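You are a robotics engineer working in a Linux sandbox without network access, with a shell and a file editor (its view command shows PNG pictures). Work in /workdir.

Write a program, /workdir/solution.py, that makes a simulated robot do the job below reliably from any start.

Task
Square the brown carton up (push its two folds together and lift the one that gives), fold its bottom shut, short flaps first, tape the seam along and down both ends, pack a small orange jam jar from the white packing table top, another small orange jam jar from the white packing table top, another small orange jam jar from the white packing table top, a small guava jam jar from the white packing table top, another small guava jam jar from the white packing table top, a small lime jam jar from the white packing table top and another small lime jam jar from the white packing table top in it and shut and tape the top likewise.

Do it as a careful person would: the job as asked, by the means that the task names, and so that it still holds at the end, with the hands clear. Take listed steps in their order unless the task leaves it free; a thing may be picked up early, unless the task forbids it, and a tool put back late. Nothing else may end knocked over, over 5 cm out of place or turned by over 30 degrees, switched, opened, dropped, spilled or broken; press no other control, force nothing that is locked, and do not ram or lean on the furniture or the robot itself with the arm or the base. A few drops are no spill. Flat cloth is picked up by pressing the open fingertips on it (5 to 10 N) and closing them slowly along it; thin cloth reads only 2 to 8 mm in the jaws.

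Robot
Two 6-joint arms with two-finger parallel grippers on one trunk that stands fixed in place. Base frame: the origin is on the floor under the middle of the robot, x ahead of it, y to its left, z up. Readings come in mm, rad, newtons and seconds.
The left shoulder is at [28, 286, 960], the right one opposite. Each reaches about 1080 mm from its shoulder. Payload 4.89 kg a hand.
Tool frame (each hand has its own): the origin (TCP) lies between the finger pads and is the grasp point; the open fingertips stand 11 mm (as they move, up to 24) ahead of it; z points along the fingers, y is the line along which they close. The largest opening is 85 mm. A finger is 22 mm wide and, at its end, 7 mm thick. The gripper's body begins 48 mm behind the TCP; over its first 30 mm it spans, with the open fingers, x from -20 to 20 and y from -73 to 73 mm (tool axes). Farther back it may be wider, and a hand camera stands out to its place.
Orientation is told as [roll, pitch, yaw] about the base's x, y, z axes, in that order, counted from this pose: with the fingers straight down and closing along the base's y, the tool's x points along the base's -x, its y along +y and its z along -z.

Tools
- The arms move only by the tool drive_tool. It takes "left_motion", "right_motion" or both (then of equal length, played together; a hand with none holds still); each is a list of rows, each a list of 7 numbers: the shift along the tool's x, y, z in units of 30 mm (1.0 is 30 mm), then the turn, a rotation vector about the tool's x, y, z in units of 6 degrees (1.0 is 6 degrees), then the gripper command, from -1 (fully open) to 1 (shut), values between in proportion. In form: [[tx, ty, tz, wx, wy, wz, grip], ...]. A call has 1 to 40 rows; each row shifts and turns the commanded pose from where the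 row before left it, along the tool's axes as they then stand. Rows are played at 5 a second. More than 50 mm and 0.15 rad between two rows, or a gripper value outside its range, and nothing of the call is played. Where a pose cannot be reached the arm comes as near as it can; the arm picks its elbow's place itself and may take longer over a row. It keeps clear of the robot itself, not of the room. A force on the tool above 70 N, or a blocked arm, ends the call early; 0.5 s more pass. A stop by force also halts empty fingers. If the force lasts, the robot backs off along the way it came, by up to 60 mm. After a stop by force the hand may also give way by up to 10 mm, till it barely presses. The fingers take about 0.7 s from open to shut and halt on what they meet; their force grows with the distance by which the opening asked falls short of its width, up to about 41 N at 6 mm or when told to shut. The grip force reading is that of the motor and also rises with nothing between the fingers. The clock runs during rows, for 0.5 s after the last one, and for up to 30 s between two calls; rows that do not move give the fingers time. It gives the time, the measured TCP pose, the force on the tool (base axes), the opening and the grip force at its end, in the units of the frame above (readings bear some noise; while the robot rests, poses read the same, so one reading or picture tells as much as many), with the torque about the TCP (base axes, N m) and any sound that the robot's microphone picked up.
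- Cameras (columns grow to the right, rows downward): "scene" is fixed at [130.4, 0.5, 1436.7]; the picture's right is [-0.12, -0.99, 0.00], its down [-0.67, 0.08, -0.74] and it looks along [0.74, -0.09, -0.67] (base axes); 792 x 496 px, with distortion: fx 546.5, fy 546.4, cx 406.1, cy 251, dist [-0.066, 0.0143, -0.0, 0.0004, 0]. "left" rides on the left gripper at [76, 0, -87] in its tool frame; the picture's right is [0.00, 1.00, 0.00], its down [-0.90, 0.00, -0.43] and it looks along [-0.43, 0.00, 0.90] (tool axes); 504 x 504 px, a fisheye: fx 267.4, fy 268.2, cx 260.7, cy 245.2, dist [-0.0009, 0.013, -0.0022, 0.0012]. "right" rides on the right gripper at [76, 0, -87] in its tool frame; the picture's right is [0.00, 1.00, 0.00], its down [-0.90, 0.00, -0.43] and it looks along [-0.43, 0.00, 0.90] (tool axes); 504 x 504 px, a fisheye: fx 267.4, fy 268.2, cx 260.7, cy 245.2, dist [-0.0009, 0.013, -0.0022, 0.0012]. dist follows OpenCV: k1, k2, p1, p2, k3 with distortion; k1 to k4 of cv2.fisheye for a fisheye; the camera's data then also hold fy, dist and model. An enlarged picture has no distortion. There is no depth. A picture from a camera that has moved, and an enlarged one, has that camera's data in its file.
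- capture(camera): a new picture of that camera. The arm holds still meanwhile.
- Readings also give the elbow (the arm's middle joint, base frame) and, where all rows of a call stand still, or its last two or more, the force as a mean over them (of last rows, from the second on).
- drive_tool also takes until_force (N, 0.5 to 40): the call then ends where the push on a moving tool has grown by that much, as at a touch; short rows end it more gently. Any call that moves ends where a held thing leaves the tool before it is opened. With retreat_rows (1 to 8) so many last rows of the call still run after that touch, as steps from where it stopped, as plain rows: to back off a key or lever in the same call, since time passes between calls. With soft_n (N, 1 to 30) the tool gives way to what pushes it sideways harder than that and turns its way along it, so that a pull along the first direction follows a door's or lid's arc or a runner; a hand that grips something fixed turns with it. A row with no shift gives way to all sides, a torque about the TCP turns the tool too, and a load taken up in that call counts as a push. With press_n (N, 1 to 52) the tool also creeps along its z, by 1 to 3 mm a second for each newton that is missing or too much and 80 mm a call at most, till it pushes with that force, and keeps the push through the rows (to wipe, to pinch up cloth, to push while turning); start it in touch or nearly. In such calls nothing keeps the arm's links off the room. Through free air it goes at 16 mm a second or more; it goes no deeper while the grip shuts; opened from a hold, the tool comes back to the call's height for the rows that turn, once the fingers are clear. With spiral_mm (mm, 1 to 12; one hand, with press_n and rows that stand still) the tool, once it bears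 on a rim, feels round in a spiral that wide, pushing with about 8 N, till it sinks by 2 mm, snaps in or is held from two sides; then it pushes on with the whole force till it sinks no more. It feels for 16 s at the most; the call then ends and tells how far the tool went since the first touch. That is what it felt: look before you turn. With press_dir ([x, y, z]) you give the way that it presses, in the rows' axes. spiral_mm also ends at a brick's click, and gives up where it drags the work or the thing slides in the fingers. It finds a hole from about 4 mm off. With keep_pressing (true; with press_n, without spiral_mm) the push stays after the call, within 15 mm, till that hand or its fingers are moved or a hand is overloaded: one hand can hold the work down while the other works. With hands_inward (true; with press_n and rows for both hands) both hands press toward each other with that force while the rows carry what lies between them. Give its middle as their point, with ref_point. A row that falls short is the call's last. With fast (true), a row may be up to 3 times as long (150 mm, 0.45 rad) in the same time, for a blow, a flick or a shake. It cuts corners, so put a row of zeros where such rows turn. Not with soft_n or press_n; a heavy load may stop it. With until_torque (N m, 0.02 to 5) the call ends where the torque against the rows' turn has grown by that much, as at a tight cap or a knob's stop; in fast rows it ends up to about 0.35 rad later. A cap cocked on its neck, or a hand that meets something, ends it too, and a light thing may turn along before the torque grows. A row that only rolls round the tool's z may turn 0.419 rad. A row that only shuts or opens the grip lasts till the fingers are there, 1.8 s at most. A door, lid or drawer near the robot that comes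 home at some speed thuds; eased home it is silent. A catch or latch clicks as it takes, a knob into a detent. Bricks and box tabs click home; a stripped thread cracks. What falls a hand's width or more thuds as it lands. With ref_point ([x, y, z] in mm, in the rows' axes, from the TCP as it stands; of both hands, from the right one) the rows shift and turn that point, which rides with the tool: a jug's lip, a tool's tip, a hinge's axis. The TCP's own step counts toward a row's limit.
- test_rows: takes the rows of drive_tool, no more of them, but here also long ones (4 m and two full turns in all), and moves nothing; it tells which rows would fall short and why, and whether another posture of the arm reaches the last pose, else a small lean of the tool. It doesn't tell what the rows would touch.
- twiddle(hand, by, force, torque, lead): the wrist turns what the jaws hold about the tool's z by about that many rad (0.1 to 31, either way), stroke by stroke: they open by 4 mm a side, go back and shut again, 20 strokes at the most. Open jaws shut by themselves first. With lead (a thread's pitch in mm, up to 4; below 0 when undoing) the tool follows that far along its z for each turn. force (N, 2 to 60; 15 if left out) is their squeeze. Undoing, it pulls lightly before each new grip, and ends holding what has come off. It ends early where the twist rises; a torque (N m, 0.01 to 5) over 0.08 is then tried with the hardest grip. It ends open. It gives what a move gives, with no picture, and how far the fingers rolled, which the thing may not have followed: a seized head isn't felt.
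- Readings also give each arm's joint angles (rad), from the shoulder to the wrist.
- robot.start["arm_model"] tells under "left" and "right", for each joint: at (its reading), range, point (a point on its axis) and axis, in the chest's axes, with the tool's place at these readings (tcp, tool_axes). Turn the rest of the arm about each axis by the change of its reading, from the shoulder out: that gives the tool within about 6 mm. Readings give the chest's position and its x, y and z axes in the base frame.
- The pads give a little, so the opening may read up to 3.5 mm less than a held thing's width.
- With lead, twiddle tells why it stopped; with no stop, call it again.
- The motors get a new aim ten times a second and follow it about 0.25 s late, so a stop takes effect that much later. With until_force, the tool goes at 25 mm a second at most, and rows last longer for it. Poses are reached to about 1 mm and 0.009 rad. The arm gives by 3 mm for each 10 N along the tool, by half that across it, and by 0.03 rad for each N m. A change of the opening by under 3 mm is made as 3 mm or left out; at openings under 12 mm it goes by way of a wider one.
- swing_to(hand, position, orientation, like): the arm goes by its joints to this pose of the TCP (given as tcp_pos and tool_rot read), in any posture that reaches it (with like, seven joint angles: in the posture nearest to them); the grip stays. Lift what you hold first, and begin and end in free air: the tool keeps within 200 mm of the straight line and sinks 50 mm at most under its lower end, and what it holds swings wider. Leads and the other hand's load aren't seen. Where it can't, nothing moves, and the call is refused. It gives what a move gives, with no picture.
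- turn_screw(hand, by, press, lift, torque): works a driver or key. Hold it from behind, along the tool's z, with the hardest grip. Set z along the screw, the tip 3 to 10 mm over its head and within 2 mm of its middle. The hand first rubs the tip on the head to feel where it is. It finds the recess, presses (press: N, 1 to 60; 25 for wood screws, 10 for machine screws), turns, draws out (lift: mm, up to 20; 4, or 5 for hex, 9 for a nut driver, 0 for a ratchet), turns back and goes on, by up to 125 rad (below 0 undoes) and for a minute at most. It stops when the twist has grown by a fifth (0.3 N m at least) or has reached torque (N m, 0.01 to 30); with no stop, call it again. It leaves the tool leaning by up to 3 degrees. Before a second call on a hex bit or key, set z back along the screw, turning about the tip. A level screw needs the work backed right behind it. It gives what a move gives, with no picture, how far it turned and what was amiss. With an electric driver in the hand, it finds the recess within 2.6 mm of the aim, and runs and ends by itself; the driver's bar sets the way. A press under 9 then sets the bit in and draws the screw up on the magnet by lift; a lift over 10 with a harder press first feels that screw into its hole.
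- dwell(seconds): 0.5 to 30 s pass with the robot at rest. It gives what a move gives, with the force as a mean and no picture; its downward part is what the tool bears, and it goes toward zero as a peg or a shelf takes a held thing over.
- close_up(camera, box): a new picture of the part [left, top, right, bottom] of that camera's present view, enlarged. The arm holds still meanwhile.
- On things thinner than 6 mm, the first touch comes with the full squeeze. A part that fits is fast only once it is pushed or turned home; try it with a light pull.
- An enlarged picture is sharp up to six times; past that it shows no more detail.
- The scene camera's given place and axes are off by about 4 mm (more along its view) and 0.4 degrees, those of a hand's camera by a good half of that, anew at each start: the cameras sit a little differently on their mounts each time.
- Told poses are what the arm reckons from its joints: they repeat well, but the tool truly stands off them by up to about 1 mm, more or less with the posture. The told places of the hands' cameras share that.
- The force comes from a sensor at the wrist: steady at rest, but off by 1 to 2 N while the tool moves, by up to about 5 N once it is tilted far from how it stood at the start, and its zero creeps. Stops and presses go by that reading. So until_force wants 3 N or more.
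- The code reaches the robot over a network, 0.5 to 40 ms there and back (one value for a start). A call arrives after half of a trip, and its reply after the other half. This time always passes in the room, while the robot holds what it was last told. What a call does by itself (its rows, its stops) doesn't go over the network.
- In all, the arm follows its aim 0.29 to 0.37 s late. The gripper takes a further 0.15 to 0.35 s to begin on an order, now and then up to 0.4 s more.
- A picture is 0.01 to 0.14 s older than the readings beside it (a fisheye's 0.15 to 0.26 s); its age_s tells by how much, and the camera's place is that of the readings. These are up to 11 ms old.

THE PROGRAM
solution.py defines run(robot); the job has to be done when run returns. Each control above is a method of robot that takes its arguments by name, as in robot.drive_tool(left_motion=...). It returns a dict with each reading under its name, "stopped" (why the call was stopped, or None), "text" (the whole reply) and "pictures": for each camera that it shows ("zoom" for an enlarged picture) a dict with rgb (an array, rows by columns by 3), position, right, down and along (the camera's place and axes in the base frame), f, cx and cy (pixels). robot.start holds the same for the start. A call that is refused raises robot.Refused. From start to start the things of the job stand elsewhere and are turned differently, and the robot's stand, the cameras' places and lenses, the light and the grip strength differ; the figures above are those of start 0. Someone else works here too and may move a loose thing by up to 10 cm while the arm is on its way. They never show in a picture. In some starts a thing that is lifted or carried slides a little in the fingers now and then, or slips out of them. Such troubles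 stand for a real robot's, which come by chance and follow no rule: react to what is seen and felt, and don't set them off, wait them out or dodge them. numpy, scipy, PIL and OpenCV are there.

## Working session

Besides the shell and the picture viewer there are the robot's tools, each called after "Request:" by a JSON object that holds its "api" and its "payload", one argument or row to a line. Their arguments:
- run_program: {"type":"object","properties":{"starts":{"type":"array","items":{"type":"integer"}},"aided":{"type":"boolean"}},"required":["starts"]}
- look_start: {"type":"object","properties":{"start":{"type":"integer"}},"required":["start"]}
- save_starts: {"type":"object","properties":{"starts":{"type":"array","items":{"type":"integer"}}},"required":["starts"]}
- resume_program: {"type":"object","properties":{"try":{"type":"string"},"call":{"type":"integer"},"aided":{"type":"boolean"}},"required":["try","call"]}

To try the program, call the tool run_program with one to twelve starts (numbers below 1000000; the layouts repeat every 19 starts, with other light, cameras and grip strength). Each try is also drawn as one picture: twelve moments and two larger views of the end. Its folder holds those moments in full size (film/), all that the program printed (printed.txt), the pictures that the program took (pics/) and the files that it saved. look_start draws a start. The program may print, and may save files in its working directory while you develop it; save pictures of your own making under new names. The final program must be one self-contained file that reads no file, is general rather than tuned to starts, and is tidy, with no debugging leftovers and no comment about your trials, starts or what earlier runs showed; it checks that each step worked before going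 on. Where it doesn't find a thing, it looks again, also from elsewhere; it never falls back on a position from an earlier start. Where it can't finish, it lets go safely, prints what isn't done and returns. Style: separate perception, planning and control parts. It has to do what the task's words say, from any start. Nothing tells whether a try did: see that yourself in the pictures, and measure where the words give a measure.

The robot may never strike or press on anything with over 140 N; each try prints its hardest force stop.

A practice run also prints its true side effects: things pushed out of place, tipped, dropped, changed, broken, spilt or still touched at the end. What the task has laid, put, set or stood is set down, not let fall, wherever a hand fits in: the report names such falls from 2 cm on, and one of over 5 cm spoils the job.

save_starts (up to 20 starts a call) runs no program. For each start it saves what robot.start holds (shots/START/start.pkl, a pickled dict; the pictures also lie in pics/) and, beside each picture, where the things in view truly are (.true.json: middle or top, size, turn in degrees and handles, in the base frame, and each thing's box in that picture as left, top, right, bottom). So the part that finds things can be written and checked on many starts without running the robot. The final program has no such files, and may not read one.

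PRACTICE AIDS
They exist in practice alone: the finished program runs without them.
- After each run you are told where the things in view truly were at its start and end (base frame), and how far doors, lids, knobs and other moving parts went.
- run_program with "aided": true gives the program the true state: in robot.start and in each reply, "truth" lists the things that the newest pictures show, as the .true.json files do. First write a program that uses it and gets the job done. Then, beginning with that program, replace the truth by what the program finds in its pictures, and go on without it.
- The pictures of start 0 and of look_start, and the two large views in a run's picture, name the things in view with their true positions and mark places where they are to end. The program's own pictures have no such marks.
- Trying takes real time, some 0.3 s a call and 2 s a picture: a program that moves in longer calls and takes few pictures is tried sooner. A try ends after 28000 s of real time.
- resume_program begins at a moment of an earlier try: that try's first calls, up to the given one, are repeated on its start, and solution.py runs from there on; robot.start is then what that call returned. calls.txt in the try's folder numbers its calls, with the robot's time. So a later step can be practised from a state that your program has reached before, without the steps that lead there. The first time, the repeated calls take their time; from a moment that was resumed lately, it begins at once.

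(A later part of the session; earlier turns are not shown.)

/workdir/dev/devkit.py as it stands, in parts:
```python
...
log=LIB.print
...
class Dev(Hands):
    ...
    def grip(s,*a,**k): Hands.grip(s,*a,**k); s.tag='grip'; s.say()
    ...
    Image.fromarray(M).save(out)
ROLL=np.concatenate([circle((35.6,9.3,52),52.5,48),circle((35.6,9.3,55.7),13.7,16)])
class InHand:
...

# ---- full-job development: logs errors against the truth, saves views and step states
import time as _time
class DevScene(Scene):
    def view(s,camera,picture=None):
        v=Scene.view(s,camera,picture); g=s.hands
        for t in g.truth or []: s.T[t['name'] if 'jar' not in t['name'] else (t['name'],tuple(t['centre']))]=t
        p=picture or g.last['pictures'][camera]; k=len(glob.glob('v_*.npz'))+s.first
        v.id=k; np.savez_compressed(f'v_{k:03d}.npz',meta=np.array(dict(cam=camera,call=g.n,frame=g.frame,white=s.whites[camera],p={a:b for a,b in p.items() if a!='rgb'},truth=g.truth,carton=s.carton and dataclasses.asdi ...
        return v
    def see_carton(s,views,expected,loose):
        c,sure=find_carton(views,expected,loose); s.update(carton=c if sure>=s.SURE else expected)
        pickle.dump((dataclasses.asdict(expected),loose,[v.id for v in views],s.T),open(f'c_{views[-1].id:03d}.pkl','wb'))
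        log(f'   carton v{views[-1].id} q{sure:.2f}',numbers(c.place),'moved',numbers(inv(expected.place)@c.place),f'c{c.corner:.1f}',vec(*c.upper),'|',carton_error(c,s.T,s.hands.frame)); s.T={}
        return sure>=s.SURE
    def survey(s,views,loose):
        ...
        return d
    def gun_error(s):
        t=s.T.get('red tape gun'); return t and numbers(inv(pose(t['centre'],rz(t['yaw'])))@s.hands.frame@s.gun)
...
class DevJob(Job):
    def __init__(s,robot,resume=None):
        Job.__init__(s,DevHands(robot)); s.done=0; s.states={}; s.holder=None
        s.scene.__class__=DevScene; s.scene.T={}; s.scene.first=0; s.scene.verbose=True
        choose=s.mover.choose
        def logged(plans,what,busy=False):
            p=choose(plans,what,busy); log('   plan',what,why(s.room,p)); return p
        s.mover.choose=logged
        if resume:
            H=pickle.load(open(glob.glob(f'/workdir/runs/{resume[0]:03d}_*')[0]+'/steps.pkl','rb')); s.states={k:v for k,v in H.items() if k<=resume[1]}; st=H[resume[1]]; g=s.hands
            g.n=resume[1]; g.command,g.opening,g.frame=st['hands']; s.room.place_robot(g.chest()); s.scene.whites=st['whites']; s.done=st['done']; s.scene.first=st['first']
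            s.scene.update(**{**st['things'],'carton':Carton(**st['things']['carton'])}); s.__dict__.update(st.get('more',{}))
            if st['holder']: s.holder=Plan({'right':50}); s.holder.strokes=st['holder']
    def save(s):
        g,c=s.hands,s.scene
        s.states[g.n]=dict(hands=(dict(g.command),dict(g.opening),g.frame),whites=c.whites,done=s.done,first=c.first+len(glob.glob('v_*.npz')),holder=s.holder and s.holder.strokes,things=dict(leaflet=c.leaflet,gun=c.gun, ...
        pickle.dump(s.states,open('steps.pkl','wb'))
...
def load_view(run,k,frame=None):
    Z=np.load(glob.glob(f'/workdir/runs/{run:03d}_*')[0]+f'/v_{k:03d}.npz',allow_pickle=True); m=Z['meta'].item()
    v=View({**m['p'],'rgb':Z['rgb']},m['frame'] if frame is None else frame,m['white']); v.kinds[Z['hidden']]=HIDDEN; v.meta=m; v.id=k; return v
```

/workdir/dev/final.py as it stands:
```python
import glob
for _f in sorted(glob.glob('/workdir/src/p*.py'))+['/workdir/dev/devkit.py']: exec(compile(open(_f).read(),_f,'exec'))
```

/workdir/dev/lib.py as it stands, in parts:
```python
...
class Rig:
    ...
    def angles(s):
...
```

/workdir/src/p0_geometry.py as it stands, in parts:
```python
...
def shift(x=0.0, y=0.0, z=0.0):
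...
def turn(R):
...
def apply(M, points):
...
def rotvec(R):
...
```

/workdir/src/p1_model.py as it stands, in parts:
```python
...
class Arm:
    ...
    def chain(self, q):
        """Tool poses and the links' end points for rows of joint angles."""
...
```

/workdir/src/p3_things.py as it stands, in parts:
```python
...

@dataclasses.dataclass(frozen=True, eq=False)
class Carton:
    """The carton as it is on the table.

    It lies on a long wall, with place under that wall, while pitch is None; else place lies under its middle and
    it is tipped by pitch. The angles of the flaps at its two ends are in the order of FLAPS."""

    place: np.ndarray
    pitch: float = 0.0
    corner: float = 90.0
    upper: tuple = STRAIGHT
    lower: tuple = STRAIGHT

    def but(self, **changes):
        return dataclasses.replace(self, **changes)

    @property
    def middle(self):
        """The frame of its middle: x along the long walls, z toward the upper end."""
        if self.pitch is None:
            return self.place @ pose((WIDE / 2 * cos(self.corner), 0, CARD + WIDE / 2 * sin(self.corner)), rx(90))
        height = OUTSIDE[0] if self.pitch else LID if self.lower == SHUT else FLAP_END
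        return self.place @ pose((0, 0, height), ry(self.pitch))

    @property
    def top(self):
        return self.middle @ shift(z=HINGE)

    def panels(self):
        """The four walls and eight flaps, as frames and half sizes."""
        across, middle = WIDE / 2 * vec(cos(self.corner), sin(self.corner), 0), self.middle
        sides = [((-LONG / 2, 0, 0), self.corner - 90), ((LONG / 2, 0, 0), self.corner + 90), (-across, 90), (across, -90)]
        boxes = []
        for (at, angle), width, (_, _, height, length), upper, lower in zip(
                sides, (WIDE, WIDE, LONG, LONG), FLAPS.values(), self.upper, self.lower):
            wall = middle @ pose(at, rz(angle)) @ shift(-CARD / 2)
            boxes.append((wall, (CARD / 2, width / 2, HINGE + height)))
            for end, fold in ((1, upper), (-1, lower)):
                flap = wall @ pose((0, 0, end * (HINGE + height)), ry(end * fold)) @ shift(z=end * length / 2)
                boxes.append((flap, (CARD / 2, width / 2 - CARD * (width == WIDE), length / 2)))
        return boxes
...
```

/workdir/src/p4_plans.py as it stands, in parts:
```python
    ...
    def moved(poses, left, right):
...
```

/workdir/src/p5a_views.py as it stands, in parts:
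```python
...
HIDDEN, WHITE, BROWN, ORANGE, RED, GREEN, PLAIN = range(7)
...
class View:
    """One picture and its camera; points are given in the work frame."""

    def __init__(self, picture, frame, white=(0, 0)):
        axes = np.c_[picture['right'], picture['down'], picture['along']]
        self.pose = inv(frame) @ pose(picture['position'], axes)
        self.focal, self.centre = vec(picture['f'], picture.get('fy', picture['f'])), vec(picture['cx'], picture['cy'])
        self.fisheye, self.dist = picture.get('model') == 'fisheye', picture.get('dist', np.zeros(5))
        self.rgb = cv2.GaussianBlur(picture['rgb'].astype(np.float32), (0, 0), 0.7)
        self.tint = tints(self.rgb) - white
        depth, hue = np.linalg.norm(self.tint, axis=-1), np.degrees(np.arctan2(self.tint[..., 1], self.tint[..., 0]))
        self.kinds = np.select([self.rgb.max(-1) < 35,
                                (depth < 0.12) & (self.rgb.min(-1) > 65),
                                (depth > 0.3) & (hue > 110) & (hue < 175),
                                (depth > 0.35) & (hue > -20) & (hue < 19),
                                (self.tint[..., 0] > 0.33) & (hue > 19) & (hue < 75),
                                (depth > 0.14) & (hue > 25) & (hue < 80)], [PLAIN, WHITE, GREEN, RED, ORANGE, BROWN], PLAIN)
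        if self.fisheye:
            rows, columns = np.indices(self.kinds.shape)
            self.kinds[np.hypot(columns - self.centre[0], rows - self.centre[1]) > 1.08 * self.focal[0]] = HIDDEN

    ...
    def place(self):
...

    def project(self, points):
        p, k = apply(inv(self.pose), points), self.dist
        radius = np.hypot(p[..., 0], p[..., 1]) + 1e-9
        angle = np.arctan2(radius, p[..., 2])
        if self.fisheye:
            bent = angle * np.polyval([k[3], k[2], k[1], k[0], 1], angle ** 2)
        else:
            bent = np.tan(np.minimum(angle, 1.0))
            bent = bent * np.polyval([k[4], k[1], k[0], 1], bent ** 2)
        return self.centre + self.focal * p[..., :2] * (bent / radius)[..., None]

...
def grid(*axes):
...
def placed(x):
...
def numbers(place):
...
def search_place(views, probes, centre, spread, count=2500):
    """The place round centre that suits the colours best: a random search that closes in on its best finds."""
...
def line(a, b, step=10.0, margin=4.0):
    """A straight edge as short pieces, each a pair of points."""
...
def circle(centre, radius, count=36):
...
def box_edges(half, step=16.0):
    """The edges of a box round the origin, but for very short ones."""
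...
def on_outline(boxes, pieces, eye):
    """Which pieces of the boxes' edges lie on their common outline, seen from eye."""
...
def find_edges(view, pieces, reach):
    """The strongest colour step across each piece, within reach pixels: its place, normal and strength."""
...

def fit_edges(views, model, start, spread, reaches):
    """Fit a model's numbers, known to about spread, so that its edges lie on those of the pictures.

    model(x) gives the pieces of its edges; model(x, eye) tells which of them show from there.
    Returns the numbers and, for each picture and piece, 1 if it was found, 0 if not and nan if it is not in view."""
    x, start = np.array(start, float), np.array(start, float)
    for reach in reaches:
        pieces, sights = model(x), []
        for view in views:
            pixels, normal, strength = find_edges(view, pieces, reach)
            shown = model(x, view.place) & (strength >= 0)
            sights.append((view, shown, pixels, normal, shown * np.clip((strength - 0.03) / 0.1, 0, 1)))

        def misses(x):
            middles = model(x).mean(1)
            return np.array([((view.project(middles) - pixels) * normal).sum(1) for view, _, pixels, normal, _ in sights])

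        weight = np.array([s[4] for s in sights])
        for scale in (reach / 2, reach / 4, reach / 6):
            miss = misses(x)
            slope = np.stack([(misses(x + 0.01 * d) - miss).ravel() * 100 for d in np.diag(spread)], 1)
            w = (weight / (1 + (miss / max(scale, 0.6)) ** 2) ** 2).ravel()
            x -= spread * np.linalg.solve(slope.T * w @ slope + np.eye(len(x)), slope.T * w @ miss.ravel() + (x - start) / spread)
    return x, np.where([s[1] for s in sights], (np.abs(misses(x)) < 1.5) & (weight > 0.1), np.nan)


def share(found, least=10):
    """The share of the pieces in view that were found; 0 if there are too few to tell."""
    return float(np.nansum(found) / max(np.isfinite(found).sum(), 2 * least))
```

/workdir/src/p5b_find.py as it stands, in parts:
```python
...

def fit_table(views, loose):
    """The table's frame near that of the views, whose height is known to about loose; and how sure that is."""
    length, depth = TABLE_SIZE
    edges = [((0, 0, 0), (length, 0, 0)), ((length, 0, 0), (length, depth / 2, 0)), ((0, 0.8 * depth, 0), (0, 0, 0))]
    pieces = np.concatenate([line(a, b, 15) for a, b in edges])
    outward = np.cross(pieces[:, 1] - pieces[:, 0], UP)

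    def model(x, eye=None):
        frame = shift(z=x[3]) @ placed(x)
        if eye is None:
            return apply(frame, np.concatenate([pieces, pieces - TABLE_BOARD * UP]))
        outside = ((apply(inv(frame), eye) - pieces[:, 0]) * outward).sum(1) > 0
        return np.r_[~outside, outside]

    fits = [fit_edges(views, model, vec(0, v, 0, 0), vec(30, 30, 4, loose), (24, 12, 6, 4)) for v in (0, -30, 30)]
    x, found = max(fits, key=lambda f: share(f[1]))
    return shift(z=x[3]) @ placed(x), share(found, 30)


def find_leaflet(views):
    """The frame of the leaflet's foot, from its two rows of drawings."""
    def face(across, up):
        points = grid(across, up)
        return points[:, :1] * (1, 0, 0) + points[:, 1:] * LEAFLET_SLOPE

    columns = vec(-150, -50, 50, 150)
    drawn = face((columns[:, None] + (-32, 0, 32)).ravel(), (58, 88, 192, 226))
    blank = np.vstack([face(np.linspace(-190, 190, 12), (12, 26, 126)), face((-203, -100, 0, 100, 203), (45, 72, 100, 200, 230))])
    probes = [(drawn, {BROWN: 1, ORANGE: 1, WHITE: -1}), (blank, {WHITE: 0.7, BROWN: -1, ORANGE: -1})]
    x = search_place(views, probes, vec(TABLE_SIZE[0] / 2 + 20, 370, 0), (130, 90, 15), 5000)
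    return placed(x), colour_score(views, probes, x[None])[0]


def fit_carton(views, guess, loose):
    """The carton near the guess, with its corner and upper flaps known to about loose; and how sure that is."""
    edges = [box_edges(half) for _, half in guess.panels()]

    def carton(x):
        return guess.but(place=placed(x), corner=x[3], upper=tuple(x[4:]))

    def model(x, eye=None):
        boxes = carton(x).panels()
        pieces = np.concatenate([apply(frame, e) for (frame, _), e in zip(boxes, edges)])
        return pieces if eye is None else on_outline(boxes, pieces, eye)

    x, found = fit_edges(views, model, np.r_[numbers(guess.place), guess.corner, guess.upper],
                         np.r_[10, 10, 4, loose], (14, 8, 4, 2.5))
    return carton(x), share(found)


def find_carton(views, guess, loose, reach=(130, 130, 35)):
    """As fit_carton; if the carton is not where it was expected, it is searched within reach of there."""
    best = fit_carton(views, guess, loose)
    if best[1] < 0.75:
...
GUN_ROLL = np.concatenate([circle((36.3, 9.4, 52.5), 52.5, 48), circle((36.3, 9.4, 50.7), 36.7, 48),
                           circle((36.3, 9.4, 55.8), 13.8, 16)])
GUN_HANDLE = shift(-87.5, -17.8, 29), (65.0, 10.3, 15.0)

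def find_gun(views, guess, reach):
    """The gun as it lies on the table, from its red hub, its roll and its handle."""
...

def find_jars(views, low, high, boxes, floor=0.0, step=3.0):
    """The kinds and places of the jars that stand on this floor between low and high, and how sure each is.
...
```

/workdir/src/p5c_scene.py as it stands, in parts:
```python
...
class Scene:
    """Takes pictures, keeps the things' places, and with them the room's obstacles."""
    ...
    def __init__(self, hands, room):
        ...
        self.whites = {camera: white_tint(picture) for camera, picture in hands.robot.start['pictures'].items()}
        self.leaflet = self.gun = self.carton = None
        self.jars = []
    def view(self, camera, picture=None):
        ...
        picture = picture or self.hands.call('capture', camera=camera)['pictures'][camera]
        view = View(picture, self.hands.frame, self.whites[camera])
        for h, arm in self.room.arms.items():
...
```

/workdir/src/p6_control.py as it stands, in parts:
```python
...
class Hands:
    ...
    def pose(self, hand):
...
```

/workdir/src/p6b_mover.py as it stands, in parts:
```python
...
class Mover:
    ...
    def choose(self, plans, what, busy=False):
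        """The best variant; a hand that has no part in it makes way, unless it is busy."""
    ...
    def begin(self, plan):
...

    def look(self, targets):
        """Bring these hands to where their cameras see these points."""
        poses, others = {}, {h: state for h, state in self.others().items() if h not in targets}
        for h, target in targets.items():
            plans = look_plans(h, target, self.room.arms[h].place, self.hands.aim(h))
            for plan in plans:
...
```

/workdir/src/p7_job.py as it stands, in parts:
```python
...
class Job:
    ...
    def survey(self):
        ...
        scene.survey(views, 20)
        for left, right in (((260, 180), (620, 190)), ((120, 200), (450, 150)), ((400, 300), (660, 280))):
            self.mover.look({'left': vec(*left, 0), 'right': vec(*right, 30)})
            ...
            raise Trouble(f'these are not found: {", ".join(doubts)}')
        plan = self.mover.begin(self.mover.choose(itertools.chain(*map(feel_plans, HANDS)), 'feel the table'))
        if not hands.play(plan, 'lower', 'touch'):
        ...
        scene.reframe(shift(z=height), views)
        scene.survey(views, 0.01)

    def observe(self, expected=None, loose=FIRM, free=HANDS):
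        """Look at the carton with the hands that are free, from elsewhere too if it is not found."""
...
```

View /workdir/view/m.png

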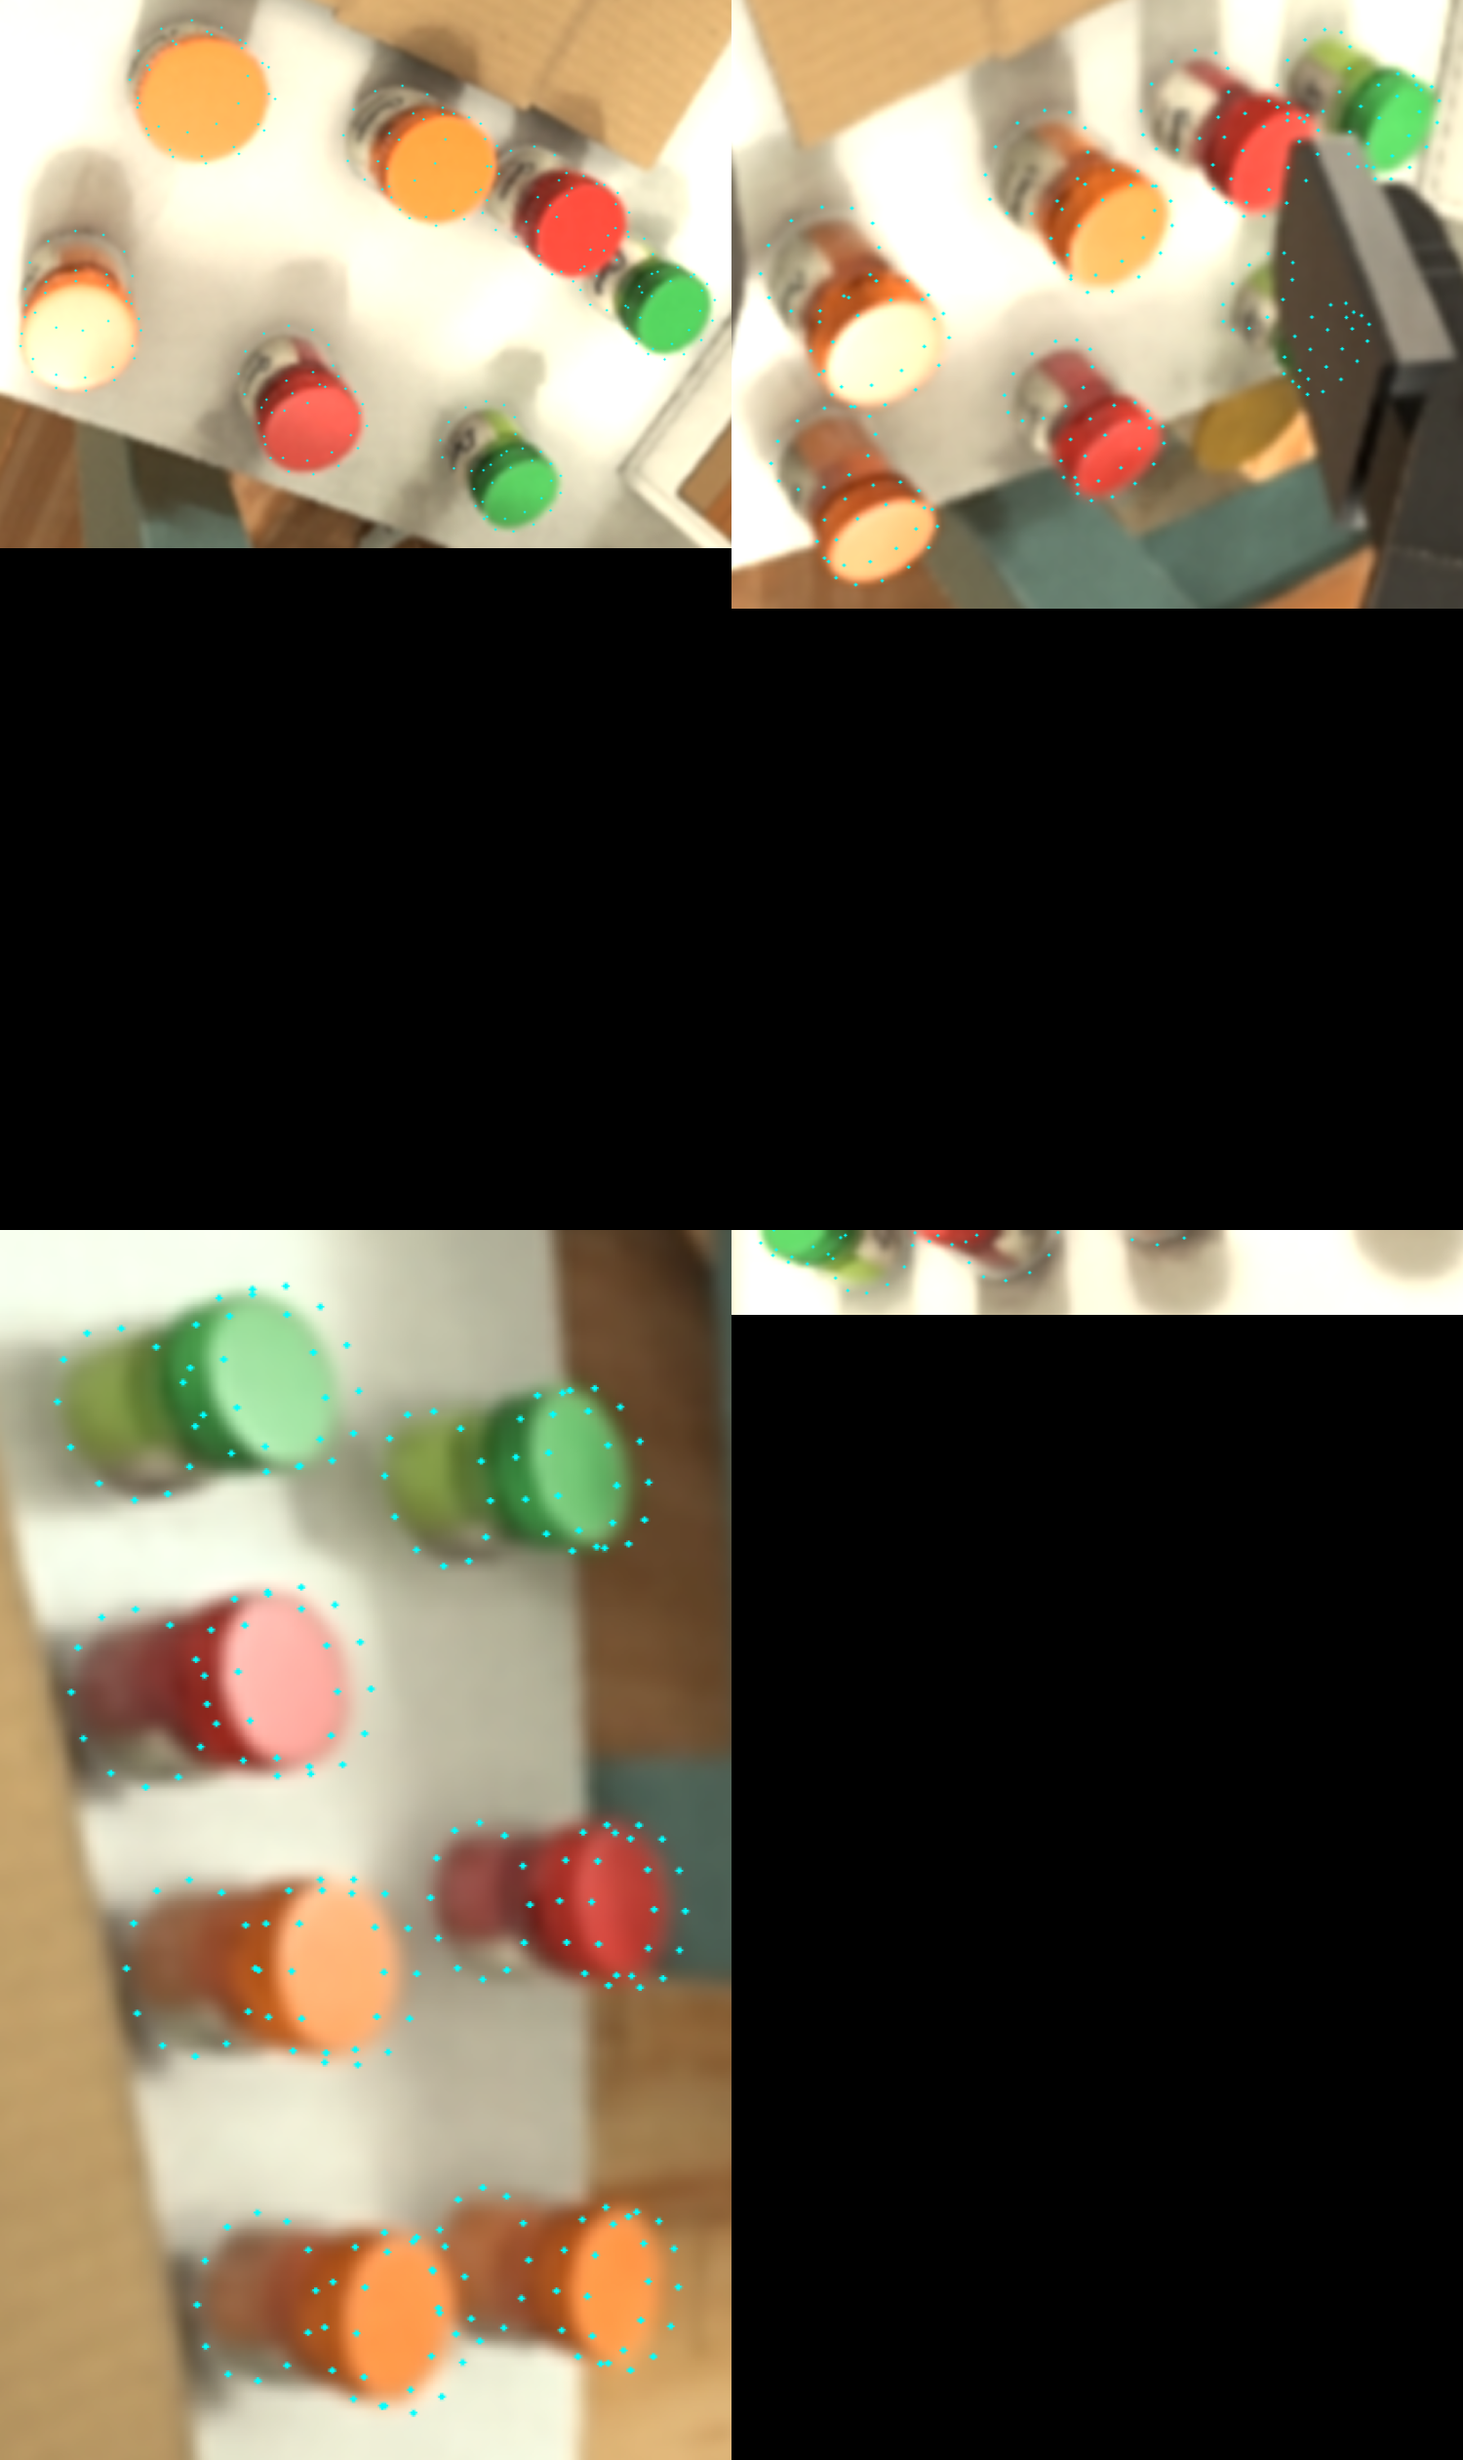

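```bash
cd /workdir && python3 - <<'E'
p='src/p5a_views.py'; t=open(p).read()
t=t.replace("""    def __init__(self, picture, frame, white=(0, 0)):
        axes = np.c_[picture['right'], picture['down'], picture['along']]
        self.pose = inv(frame) @ pose(picture['position'], axes)
""","""    def __init__(self, camera, picture, frame, white):
        axes = np.c_[picture['right'], picture['down'], picture['along']]
        self.camera, self.pose = camera, inv(frame) @ pose(picture['position'], axes)
""")
t=t.replace("""    def project(self, points):""","""    def remounted(self, mount):
        \"\"\"This picture as taken by a camera that sits off its told place by mount.\"\"\"
        view = copy.copy(self)
        view.pose = self.pose @ mount
        return view

    def project(self, points):""")
a=t.index("def fit_edges("); b=t.index("def share(")
t=t[:a]+'''@dataclasses.dataclass
class Shape:
    """Edges that depend on some numbers x, which lie within about spread of start.

    pieces(x) gives the edges; shown(x, eye) tells which of their pieces show from there."""

    start: np.ndarray
    spread: np.ndarray
    pieces: object
    shown: object = lambda x, eye: True


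def nudge(x):
    """A small motion, from three lengths and three angles."""
    return pose(x[:3], Rotation.from_rotvec(np.radians(x[3:])).as_matrix())


def fit_edges(views, shape, reaches, moved=lambda view, x: view):
    """Fit a shape's numbers so that its edges lie on those of the pictures; moved lets them shift the cameras too.

    Returns the numbers and, for each picture and piece, 1 if it was found, 0 if not and nan if it is not in view."""
    start, spread = np.array(shape.start, float), np.array(shape.spread, float)
    x = start.copy()
    for reach in reaches:
        pieces = shape.pieces(x)
        pixels, normal, strength = map(np.array, zip(*[find_edges(moved(view, x), pieces, reach) for view in views]))
        shown = np.array([shape.shown(x, view.place) & (s >= 0) for view, s in zip(views, strength)])
        weight = shown * np.clip((strength - 0.03) / 0.1, 0, 1)

        def misses(x):
            middles = shape.pieces(x).mean(1)
            return (([moved(view, x).project(middles) for view in views] - pixels) * normal).sum(-1)

        miss = misses(x)
        slope = np.stack([(misses(x + 0.01 * d) - miss).ravel() * 100 for d in np.diag(spread)], 1)
        for scale in (reach / 2, reach / 4, reach / 6):
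            w = (weight / (1 + (miss / max(scale, 0.6)) ** 2) ** 2).ravel()
            x -= spread * np.linalg.solve(slope.T * w @ slope + np.eye(len(x)), slope.T * w @ miss.ravel() + (x - start) / spread)
            miss = misses(x)
    return x, np.where(shown, (np.abs(miss) < 1.5) & (weight > 0.1), np.nan)


def fit_mounts(views, shapes):
    """How each camera sits off its told place, so that all pictures agree on where these shapes are."""
    cameras, cuts = sorted({view.camera for view in views}), np.cumsum([len(shape.start) for shape in shapes])

    def parts(x):
        return zip(shapes, np.split(x, cuts))

    def mount(camera, x):
        return nudge(x[cuts[-1]:].reshape(-1, 6)[cameras.index(camera)])

    whole = Shape(np.concatenate([shape.start for shape in shapes] + [np.zeros(6 * len(cameras))]),
                  np.concatenate([shape.spread for shape in shapes] + [(1.5, 1.5, 3, 0.2, 0.2, 0.2)] * len(cameras)),
                  lambda x: np.concatenate([shape.pieces(part) for shape, part in parts(x)]),
                  lambda x, eye: np.concatenate([shape.shown(part, eye) for shape, part in parts(x)]))
    x, _ = fit_edges(views, whole, (8, 5, 3, 2), lambda view, x: view.remounted(mount(view.camera, x)))
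    return {camera: mount(camera, x) for camera in cameras}


'''+t[b:]
open(p,'w').write(t)

p='src/p5b_find.py'; t=open(p).read()
a=t.index("def fit_table("); b=t.index("def find_leaflet(")
t=t[:a]+'''def table_shape(back, loose):
    """The table's edges; its frame lies about back behind the work frame, at a height that is known to about loose."""
    length, depth = TABLE_SIZE
    edges = [((0, 0, 0), (length, 0, 0)), ((length, 0, 0), (length, depth / 2, 0)), ((0, 0.8 * depth, 0), (0, 0, 0))]
    upper = np.concatenate([line(a, b, 15) for a, b in edges])
    both, outward = np.concatenate([upper, upper - TABLE_BOARD * UP]), np.cross(upper[:, 1] - upper[:, 0], UP)

    def shown(x, eye):
        outside = ((apply(inv(placed(x)), eye) - upper[:, 0]) * outward).sum(1) > 0
        return np.r_[~outside, outside]

    return Shape(vec(0, back, 0, 0), vec(30, 30, 4, loose), lambda x: apply(shift(z=x[3]) @ placed(x), both), shown)


def fit_table(views, loose):
    """The table's frame near that of the views, and how sure that is."""
    x, found = max((fit_edges(views, table_shape(back, loose), (24, 12, 6, 4)) for back in (0, -30, 30)), key=lambda f: share(f[1]))
    return shift(z=x[3]) @ placed(x), share(found, 30)


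'''+t[b:]
a=t.index("def fit_carton("); b=t.index("def find_carton(")
t=t[:a]+'''def varied(carton, x):
    return carton.but(place=placed(x), corner=x[3], upper=tuple(x[4:]))


def carton_shape(guess, loose):
    """The outline of the carton near the guess, with its corner and upper flaps known to about loose."""
    edges = [box_edges(half) for _, half in guess.panels()]

    def pieces(x):
        return np.concatenate([apply(frame, e) for (frame, _), e in zip(varied(guess, x).panels(), edges)])

    return Shape(np.r_[numbers(guess.place), guess.corner, guess.upper], np.r_[10, 10, 4, loose], pieces,
                 lambda x, eye: on_outline(varied(guess, x).panels(), pieces(x), eye))


def fit_carton(views, guess, loose):
    """The carton near the guess, and how sure that is."""
    x, found = fit_edges(views, carton_shape(guess, loose), (14, 8, 4, 2.5))
    return varied(guess, x), share(found)


'''+t[b:]
a=t.index("def find_gun(")
t=t[:a]+'''def gun_shape(gun):
    pieces = np.concatenate([GUN_ROLL, apply(GUN_HANDLE[0], box_edges(GUN_HANDLE[1], 5))])

    def shown(x, eye):
        return np.r_[np.ones(len(GUN_ROLL), bool), on_outline([GUN_HANDLE], pieces[len(GUN_ROLL):], apply(inv(placed(x)), eye))]

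    return Shape(numbers(gun), vec(8, 8, 4), lambda x: apply(placed(x), pieces), shown)


def find_gun(views, guess, reach):
    """The gun as it lies on the table, from its red hub, its roll and its handle."""
    probes = [(circle((36.3, 9.4, 52), 26, 12)[:, 0], {RED: 1, WHITE: -1, BROWN: -1}),
              (circle((36.3, 9.4, 52), 45, 12)[:, 0], {ORANGE: 0.5, BROWN: 0.3, WHITE: -1, RED: -1}),
              (grid(np.linspace(-145, -30, 8), (-23, -13), 40), {RED: 1, WHITE: -0.5, BROWN: -0.5})]
    x, found = fit_edges(views, gun_shape(placed(search_place(views, probes, numbers(guess), reach, 5000))), (10, 5, 2.5))
    return placed(x), share(found, 25)


def find_gun_in_hand(view, tool, grip):
    """The grip on the gun, which may have slipped, from the roll before the hand's camera; and how sure that is."""
    def slipped(x):
        return shift(*grip[:3, 3]) @ nudge(x) @ shift(*-grip[:3, 3])

    def pieces(x):
        return apply(tool @ inv(grip) @ slipped(x), GUN_ROLL)

    best = grip, 0.0
    for droop, slide in itertools.product((0, 4, 8, -4, 12, 17), (0, 7, -7)):
        x, found = fit_edges([view], Shape(vec(slide, 0, 0, 0, droop, 0), vec(4, 1.5, 1.5, 1, 5, 1), pieces), (10, 5, 3, 1.5))
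        best = max(best, (inv(slipped(x)) @ grip, share(found, 25)), key=lambda f: f[1])
        if best[1] > 0.85:
            break
    return best


LID_COLOURS = {'orange': ORANGE, 'guava': RED, 'lime': GREEN}
LID_RADIUS, LID_HEIGHT = 20.0, 11.0


def lid_shape(place):
    """The rim of the lid of a jar that stands near place."""
    ring = circle((0, 0, place[2] + JAR_HEIGHT), LID_RADIUS, 24)
    return Shape(place[:2], vec(5, 5), lambda x: ring + (*x, 0), lambda x, eye: np.ones(len(ring), bool))


def fit_lid(views, place):
    """The place of a standing jar, from the rim of its lid; and how sure that is."""
    x, found = fit_edges(views, lid_shape(place), (6, 3, 2))
    return vec(*x, place[2]), share(found, 7)


'''+t[t.index("def find_jars("):]
open(p,'w').write(t)

p='src/p5c_scene.py'; t=open(p).read()
t=t.replace("""        self.leaflet = self.gun""","""        self.mounts = dict.fromkeys(self.whites, np.eye(4))
        self.leaflet = self.gun""")
t=t.replace("view = View(picture, self.hands.frame, self.whites[camera])","view = View(camera, picture, self.hands.frame, self.whites[camera]).remounted(self.mounts[camera])")
t=t.replace("""    def see_carton(""","""    def calibrate(self, views):
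        \"\"\"Find how the cameras sit on their mounts, from the things as they were found in these views.\"\"\"
        shapes = [table_shape(0, 0.01), gun_shape(self.gun), carton_shape(self.carton, (1.5, 1, 1, 1, 1))]
        self.mounts = fit_mounts(views, shapes + [lid_shape(place) for _, place in self.jars])
        return [view.remounted(self.mounts[view.camera]) for view in views]

    def see_carton(""")
open(p,'w').write(t)

p='src/p6b_mover.py'; t=open(p).read()
t=t.replace('''    def look(self, targets):
        """Bring these hands to where their cameras see these points."""''','''    def look(self, targets, roll=0):
        """Bring these hands to where their cameras see these points, rolled by about that much from now."""''')
t=t.replace("self.room.arms[h].place, self.hands.aim(h))","self.room.arms[h].place, self.hands.aim(h) @ turn(rz(roll)))")
open(p,'w').write(t)

p='src/p7_job.py'; t=open(p).read()
a=t.index("        for left, right in (((260"); b=t.index("        plan = self.mover.begin(self.mover.choose(itertools.chain(*map(feel_plans")
t=t[:a]+'''        for left, right, roll in (((260, 180), (620, 190), 0), ((150, 200), (480, 150), 115), ((350, 200), (620, 240), -230)):
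            self.mover.look({'left': vec(*left, 0), 'right': vec(*right, 30)}, roll)
            views += [scene.view(h) for h in HANDS]
            doubts = scene.survey(views, 20)
'''+t[b:]
t=t.replace("""        scene.survey(views, 0.01)
""","""        scene.survey(views, 0.01)
        scene.survey(scene.calibrate(views), 0.01)
""")
open(p,'w').write(t)

p='dev/devkit.py'; t=open(p).read()
a=t.index("ROLL=np.concatenate([circle((35.6"); b=t.index("# ---- full-job")
t=t[:a]+t[b:]
t=t.replace("white=s.whites[camera],","white=s.whites[camera],mount=s.mounts[camera],")
t=t.replace("v=View({**m['p'],'rgb':Z['rgb']},m['frame'] if frame is None else frame,m['white']);","v=View(m['cam'],{**m['p'],'rgb':Z['rgb']},m['frame'] if frame is None else frame,m['white']).remounted(m.get('mount',np.eye(4)));")
t=t.replace("s.scene.whites=st['whites'];","s.scene.whites=st['whites']; s.scene.mounts=st.get('mounts',s.scene.mounts);").replace("whites=c.whites,done","whites=c.whites,mounts=c.mounts,done")
t=t.replace("    def gun_error(s):","""    def calibrate(s,views):
        r=Scene.calibrate(s,views); log('   mounts',*[f'{c} {M[:3,3]} {np.round(np.degrees(rotvec(M[:3,:3]))*100)}' for c,M in s.mounts.items()]); return r
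    def gun_error(s):""")
open(p,'w').write(t)
E
./go 1
```

```text
(no output)
```

Request:
{"api": "run_program", "payload": {
  "starts": [12],
  "aided": true
}}

```text
start 12: the program ran to its end; ended at 41 s after 14 calls; force stops 0; side effects: none; picture: runs/044_start12/film.png
truly, at the start (base frame, mm): brown carton middle [582.0, 14.0, 742.0], turned -35.0 degrees; small orange jam jar middle [832.0, -280.0, 766.0], turned -36.0 degrees; brown carton inside top [560.0, -16.0, 813.0], turned -35.0 degrees; small orange jam jar middle [811.0, -145.0, 766.0], turned -53.0 degrees; small orange jam jar middle [767.0, -218.0, 766.0], turned -56.0 degrees; small guava jam jar middle [903.0, -209.0, 766.0], turned -46.0 degrees; small guava jam jar middle [848.0, -90.0, 766.0], turned -47.0 degrees; small lime jam jar middle [899.0, -42.0, 766.0], turned -34.0 degrees; small lime jam jar middle [975.0, -122.0, 766.0], turned -31.0 degrees; brown carton back bottom flap middle [650.0, -131.0, 751.0], turned to 0.0 degrees (shut 90.0, open 0.0); red tape gun middle [492.0, 234.0, 769.0], turned 50.0 degrees; brown carton left top flap middle [596.0, 96.0, 748.0], turned to 0.0 degrees (shut 90.0, open 0.0); brown carton front top flap middle [627.0, 78.0, 742.0], turned to 0.0 degrees (shut 90.0, open 0.0); brown carton left wall middle [553.0, 34.0, 748.0], turned to 2.0 degrees (shut 90.0, open 0.0); brown carton back wall middle [696.0, -67.0, 751.0], turned to 178.0 degrees (shut 90.0, open 0.0); brown carton front bottom flap middle [536.0, -50.0, 742.0], turned to 0.0 degrees (shut 90.0, open 0.0)
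truly, at the end (base frame, mm): brown carton middle [582.0, 14.0, 742.0], turned -35.0 degrees; small orange jam jar middle [832.0, -280.0, 766.0], turned -36.0 degrees; brown carton inside top [560.0, -16.0, 813.0], turned -35.0 degrees; small orange jam jar middle [811.0, -145.0, 766.0], turned -53.0 degrees; small orange jam jar middle [767.0, -218.0, 766.0], turned -56.0 degrees; small guava jam jar middle [903.0, -209.0, 766.0], turned -46.0 degrees; small guava jam jar middle [848.0, -90.0, 766.0], turned -47.0 degrees; small lime jam jar middle [899.0, -42.0, 766.0], turned -34.0 degrees; small lime jam jar middle [975.0, -122.0, 766.0], turned -31.0 degrees; red tape gun middle [492.0, 234.0, 769.0], turned 50.0 degrees; brown carton left wall middle [553.0, 34.0, 748.0], turned to 2.0 degrees (shut 90.0, open 0.0); brown carton left bottom flap middle [510.0, -27.0, 748.0], turned to 0.0 degrees (shut 90.0, open 0.0); brown carton left top flap middle [596.0, 96.0, 748.0], turned to 0.0 degrees (shut 90.0, open 0.0); brown carton back wall middle [696.0, -67.0, 751.0], turned to 178.0 degrees (shut 90.0, open 0.0); brown carton back top flap middle [741.0, -2.0, 751.0], turned to 0.0 degrees (shut 90.0, open 0.0); ice pop mould middle [1003.0, -296.0, 942.0], turned -41.0 degrees
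truly, parts that move: brown carton back bottom flap turns from 90 (shut) to 0 (open) degrees: 0 at the start, 0 to 0 on the way, 0 at the end; brown carton left top flap turns from 90 (shut) to 0 (open) degrees: 0 at the start, 0 to 0 on the way, 0 at the end; brown carton front top flap turns from 90 (shut) to 0 (open) degrees: 0 at the start, 0 to 0 on the way, 0 at the end; brown carton left wall turns from 90 (shut) to 0 (open) degrees: 2 at the start, 2 to 2 on the way, 2 at the end; brown carton back wall turns from 90 (shut) to 0 (open) degrees: 178 at the start, 178 to 178 on the way, 178 at the end; brown carton front bottom flap turns from 90 (shut) to 0 (open) degrees: 0 at the start, 0 to 0 on the way, 0 at the end; brown carton left bottom flap turns from 90 (shut) to 0 (open) degrees: 0 at the start, 0 to 0 on the way, 0 at the end; brown carton back top flap turns from 90 (shut) to 0 (open) degrees: 0 at the start, 0 to 0 on the way, 0 at the end
```

```bash
cd /workdir && ./lg 100
```

```text
/workdir/runs/044_start12
== 0 find the things @call 0 t=0
   jars v2 0->9 seen o4 o5 g4 g15 l5 l8 o2 l23 g20
   survey [] frame [281.2 157.8 733.5] -44.9 leaflet [462.8 374.4   7.4] flat [313.9 111.    9.9] err [-0.6 -4.8 -0.9] max 6.8 bw=178 lw=2 gun [-0.3 -0.5  0. ]
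[1]  L 181,235,246 f0,0,-2 g85 R 657,101,276 f-1,-1,-0 g85 
   jars v4 0->6 seen o4 g5 l6 l8 g6 o3
   survey ['jars'] frame [275.6 145.8 731.7] -43.9 leaflet [463.1 377.    5.4] flat [312.5 117.8   8.8] err [ 0.3 -5.9 -0.3] max 8.5 bw=178 lw=2 gun [ 2.  -1.7 -0.7]
[4]  L 26,120,219 f0,0,-2 g85 R 467,-42,211 f-1,-0,-1 g85 
   jars v6 0->7 seen g4 l5 o3 l4 g4 o3 o4
   survey [] frame [280.8 157.3 734.2] -44.9 leaflet [463.8 373.8   7.3] flat [315.  111.1   9.8] err [ 0.5 -4.5 -0.3] max 6.0 bw=178 lw=2 gun [ 0.9 -1.   0.1]
[7]  L 178,257,193 f-0,0,-2 g85 R 554,171,276 f-1,-0,-1 g85 
   jars v8 0->7 seen g3 l5 l4 g4 o3 o2 o4
   survey [] frame [280.9 157.4 734.2] -44.9 leaflet [463.2 372.8   7.5] flat [314.1 111.1   9.8] err [-0.4 -4.7 -0.5] max 6.1 bw=178 lw=2 gun [ 1.4 -1.4 -0.1]
   plan feel the table l gun 21
[10]  L 59,50,114 f0,0,0 g30 
[11] lower L 60,50,49 f0,-0,1 g30 
[12] touch L 60,50,29 f0,0,0 g30 stopped in row 9 (left hand): TOUCH
[13] leave L 60,50,114 f1,0,-0 g30 
   jars v8 0->7 seen l1 l2 g3 g1 o0 o1 o9
   survey [] frame [282.8 163.1 739.9] -45.2 leaflet [460.3 366.6   7.4] flat [316.  107.5  10.1] err [-0.5 -1.9 -0.5] max 3.7 bw=178 lw=2 gun [-0.3 -1.7  0.2]
   mounts left [-0.3  0.6 -5.3] [-10.  -0.  36.] right [ 0.1 -0.8  0. ] [ -6. -12.  30.] scene [ 0.3  0.7 -7. ] [-36.  29.  31.]
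   jars v8 0->7 seen g2 l2 l1 g1 o1 o1 o8
   survey [] frame [279.4 162.1 739.9] -45.2 leaflet [463.1 370.4   7.1] flat [318.7 110.3   9.8] err [ 0.5 -0.8 -0.1] max 1.6 bw=178 lw=2 gun [ 1.9  1.1 -0.1]
== END 1 @call 13
```

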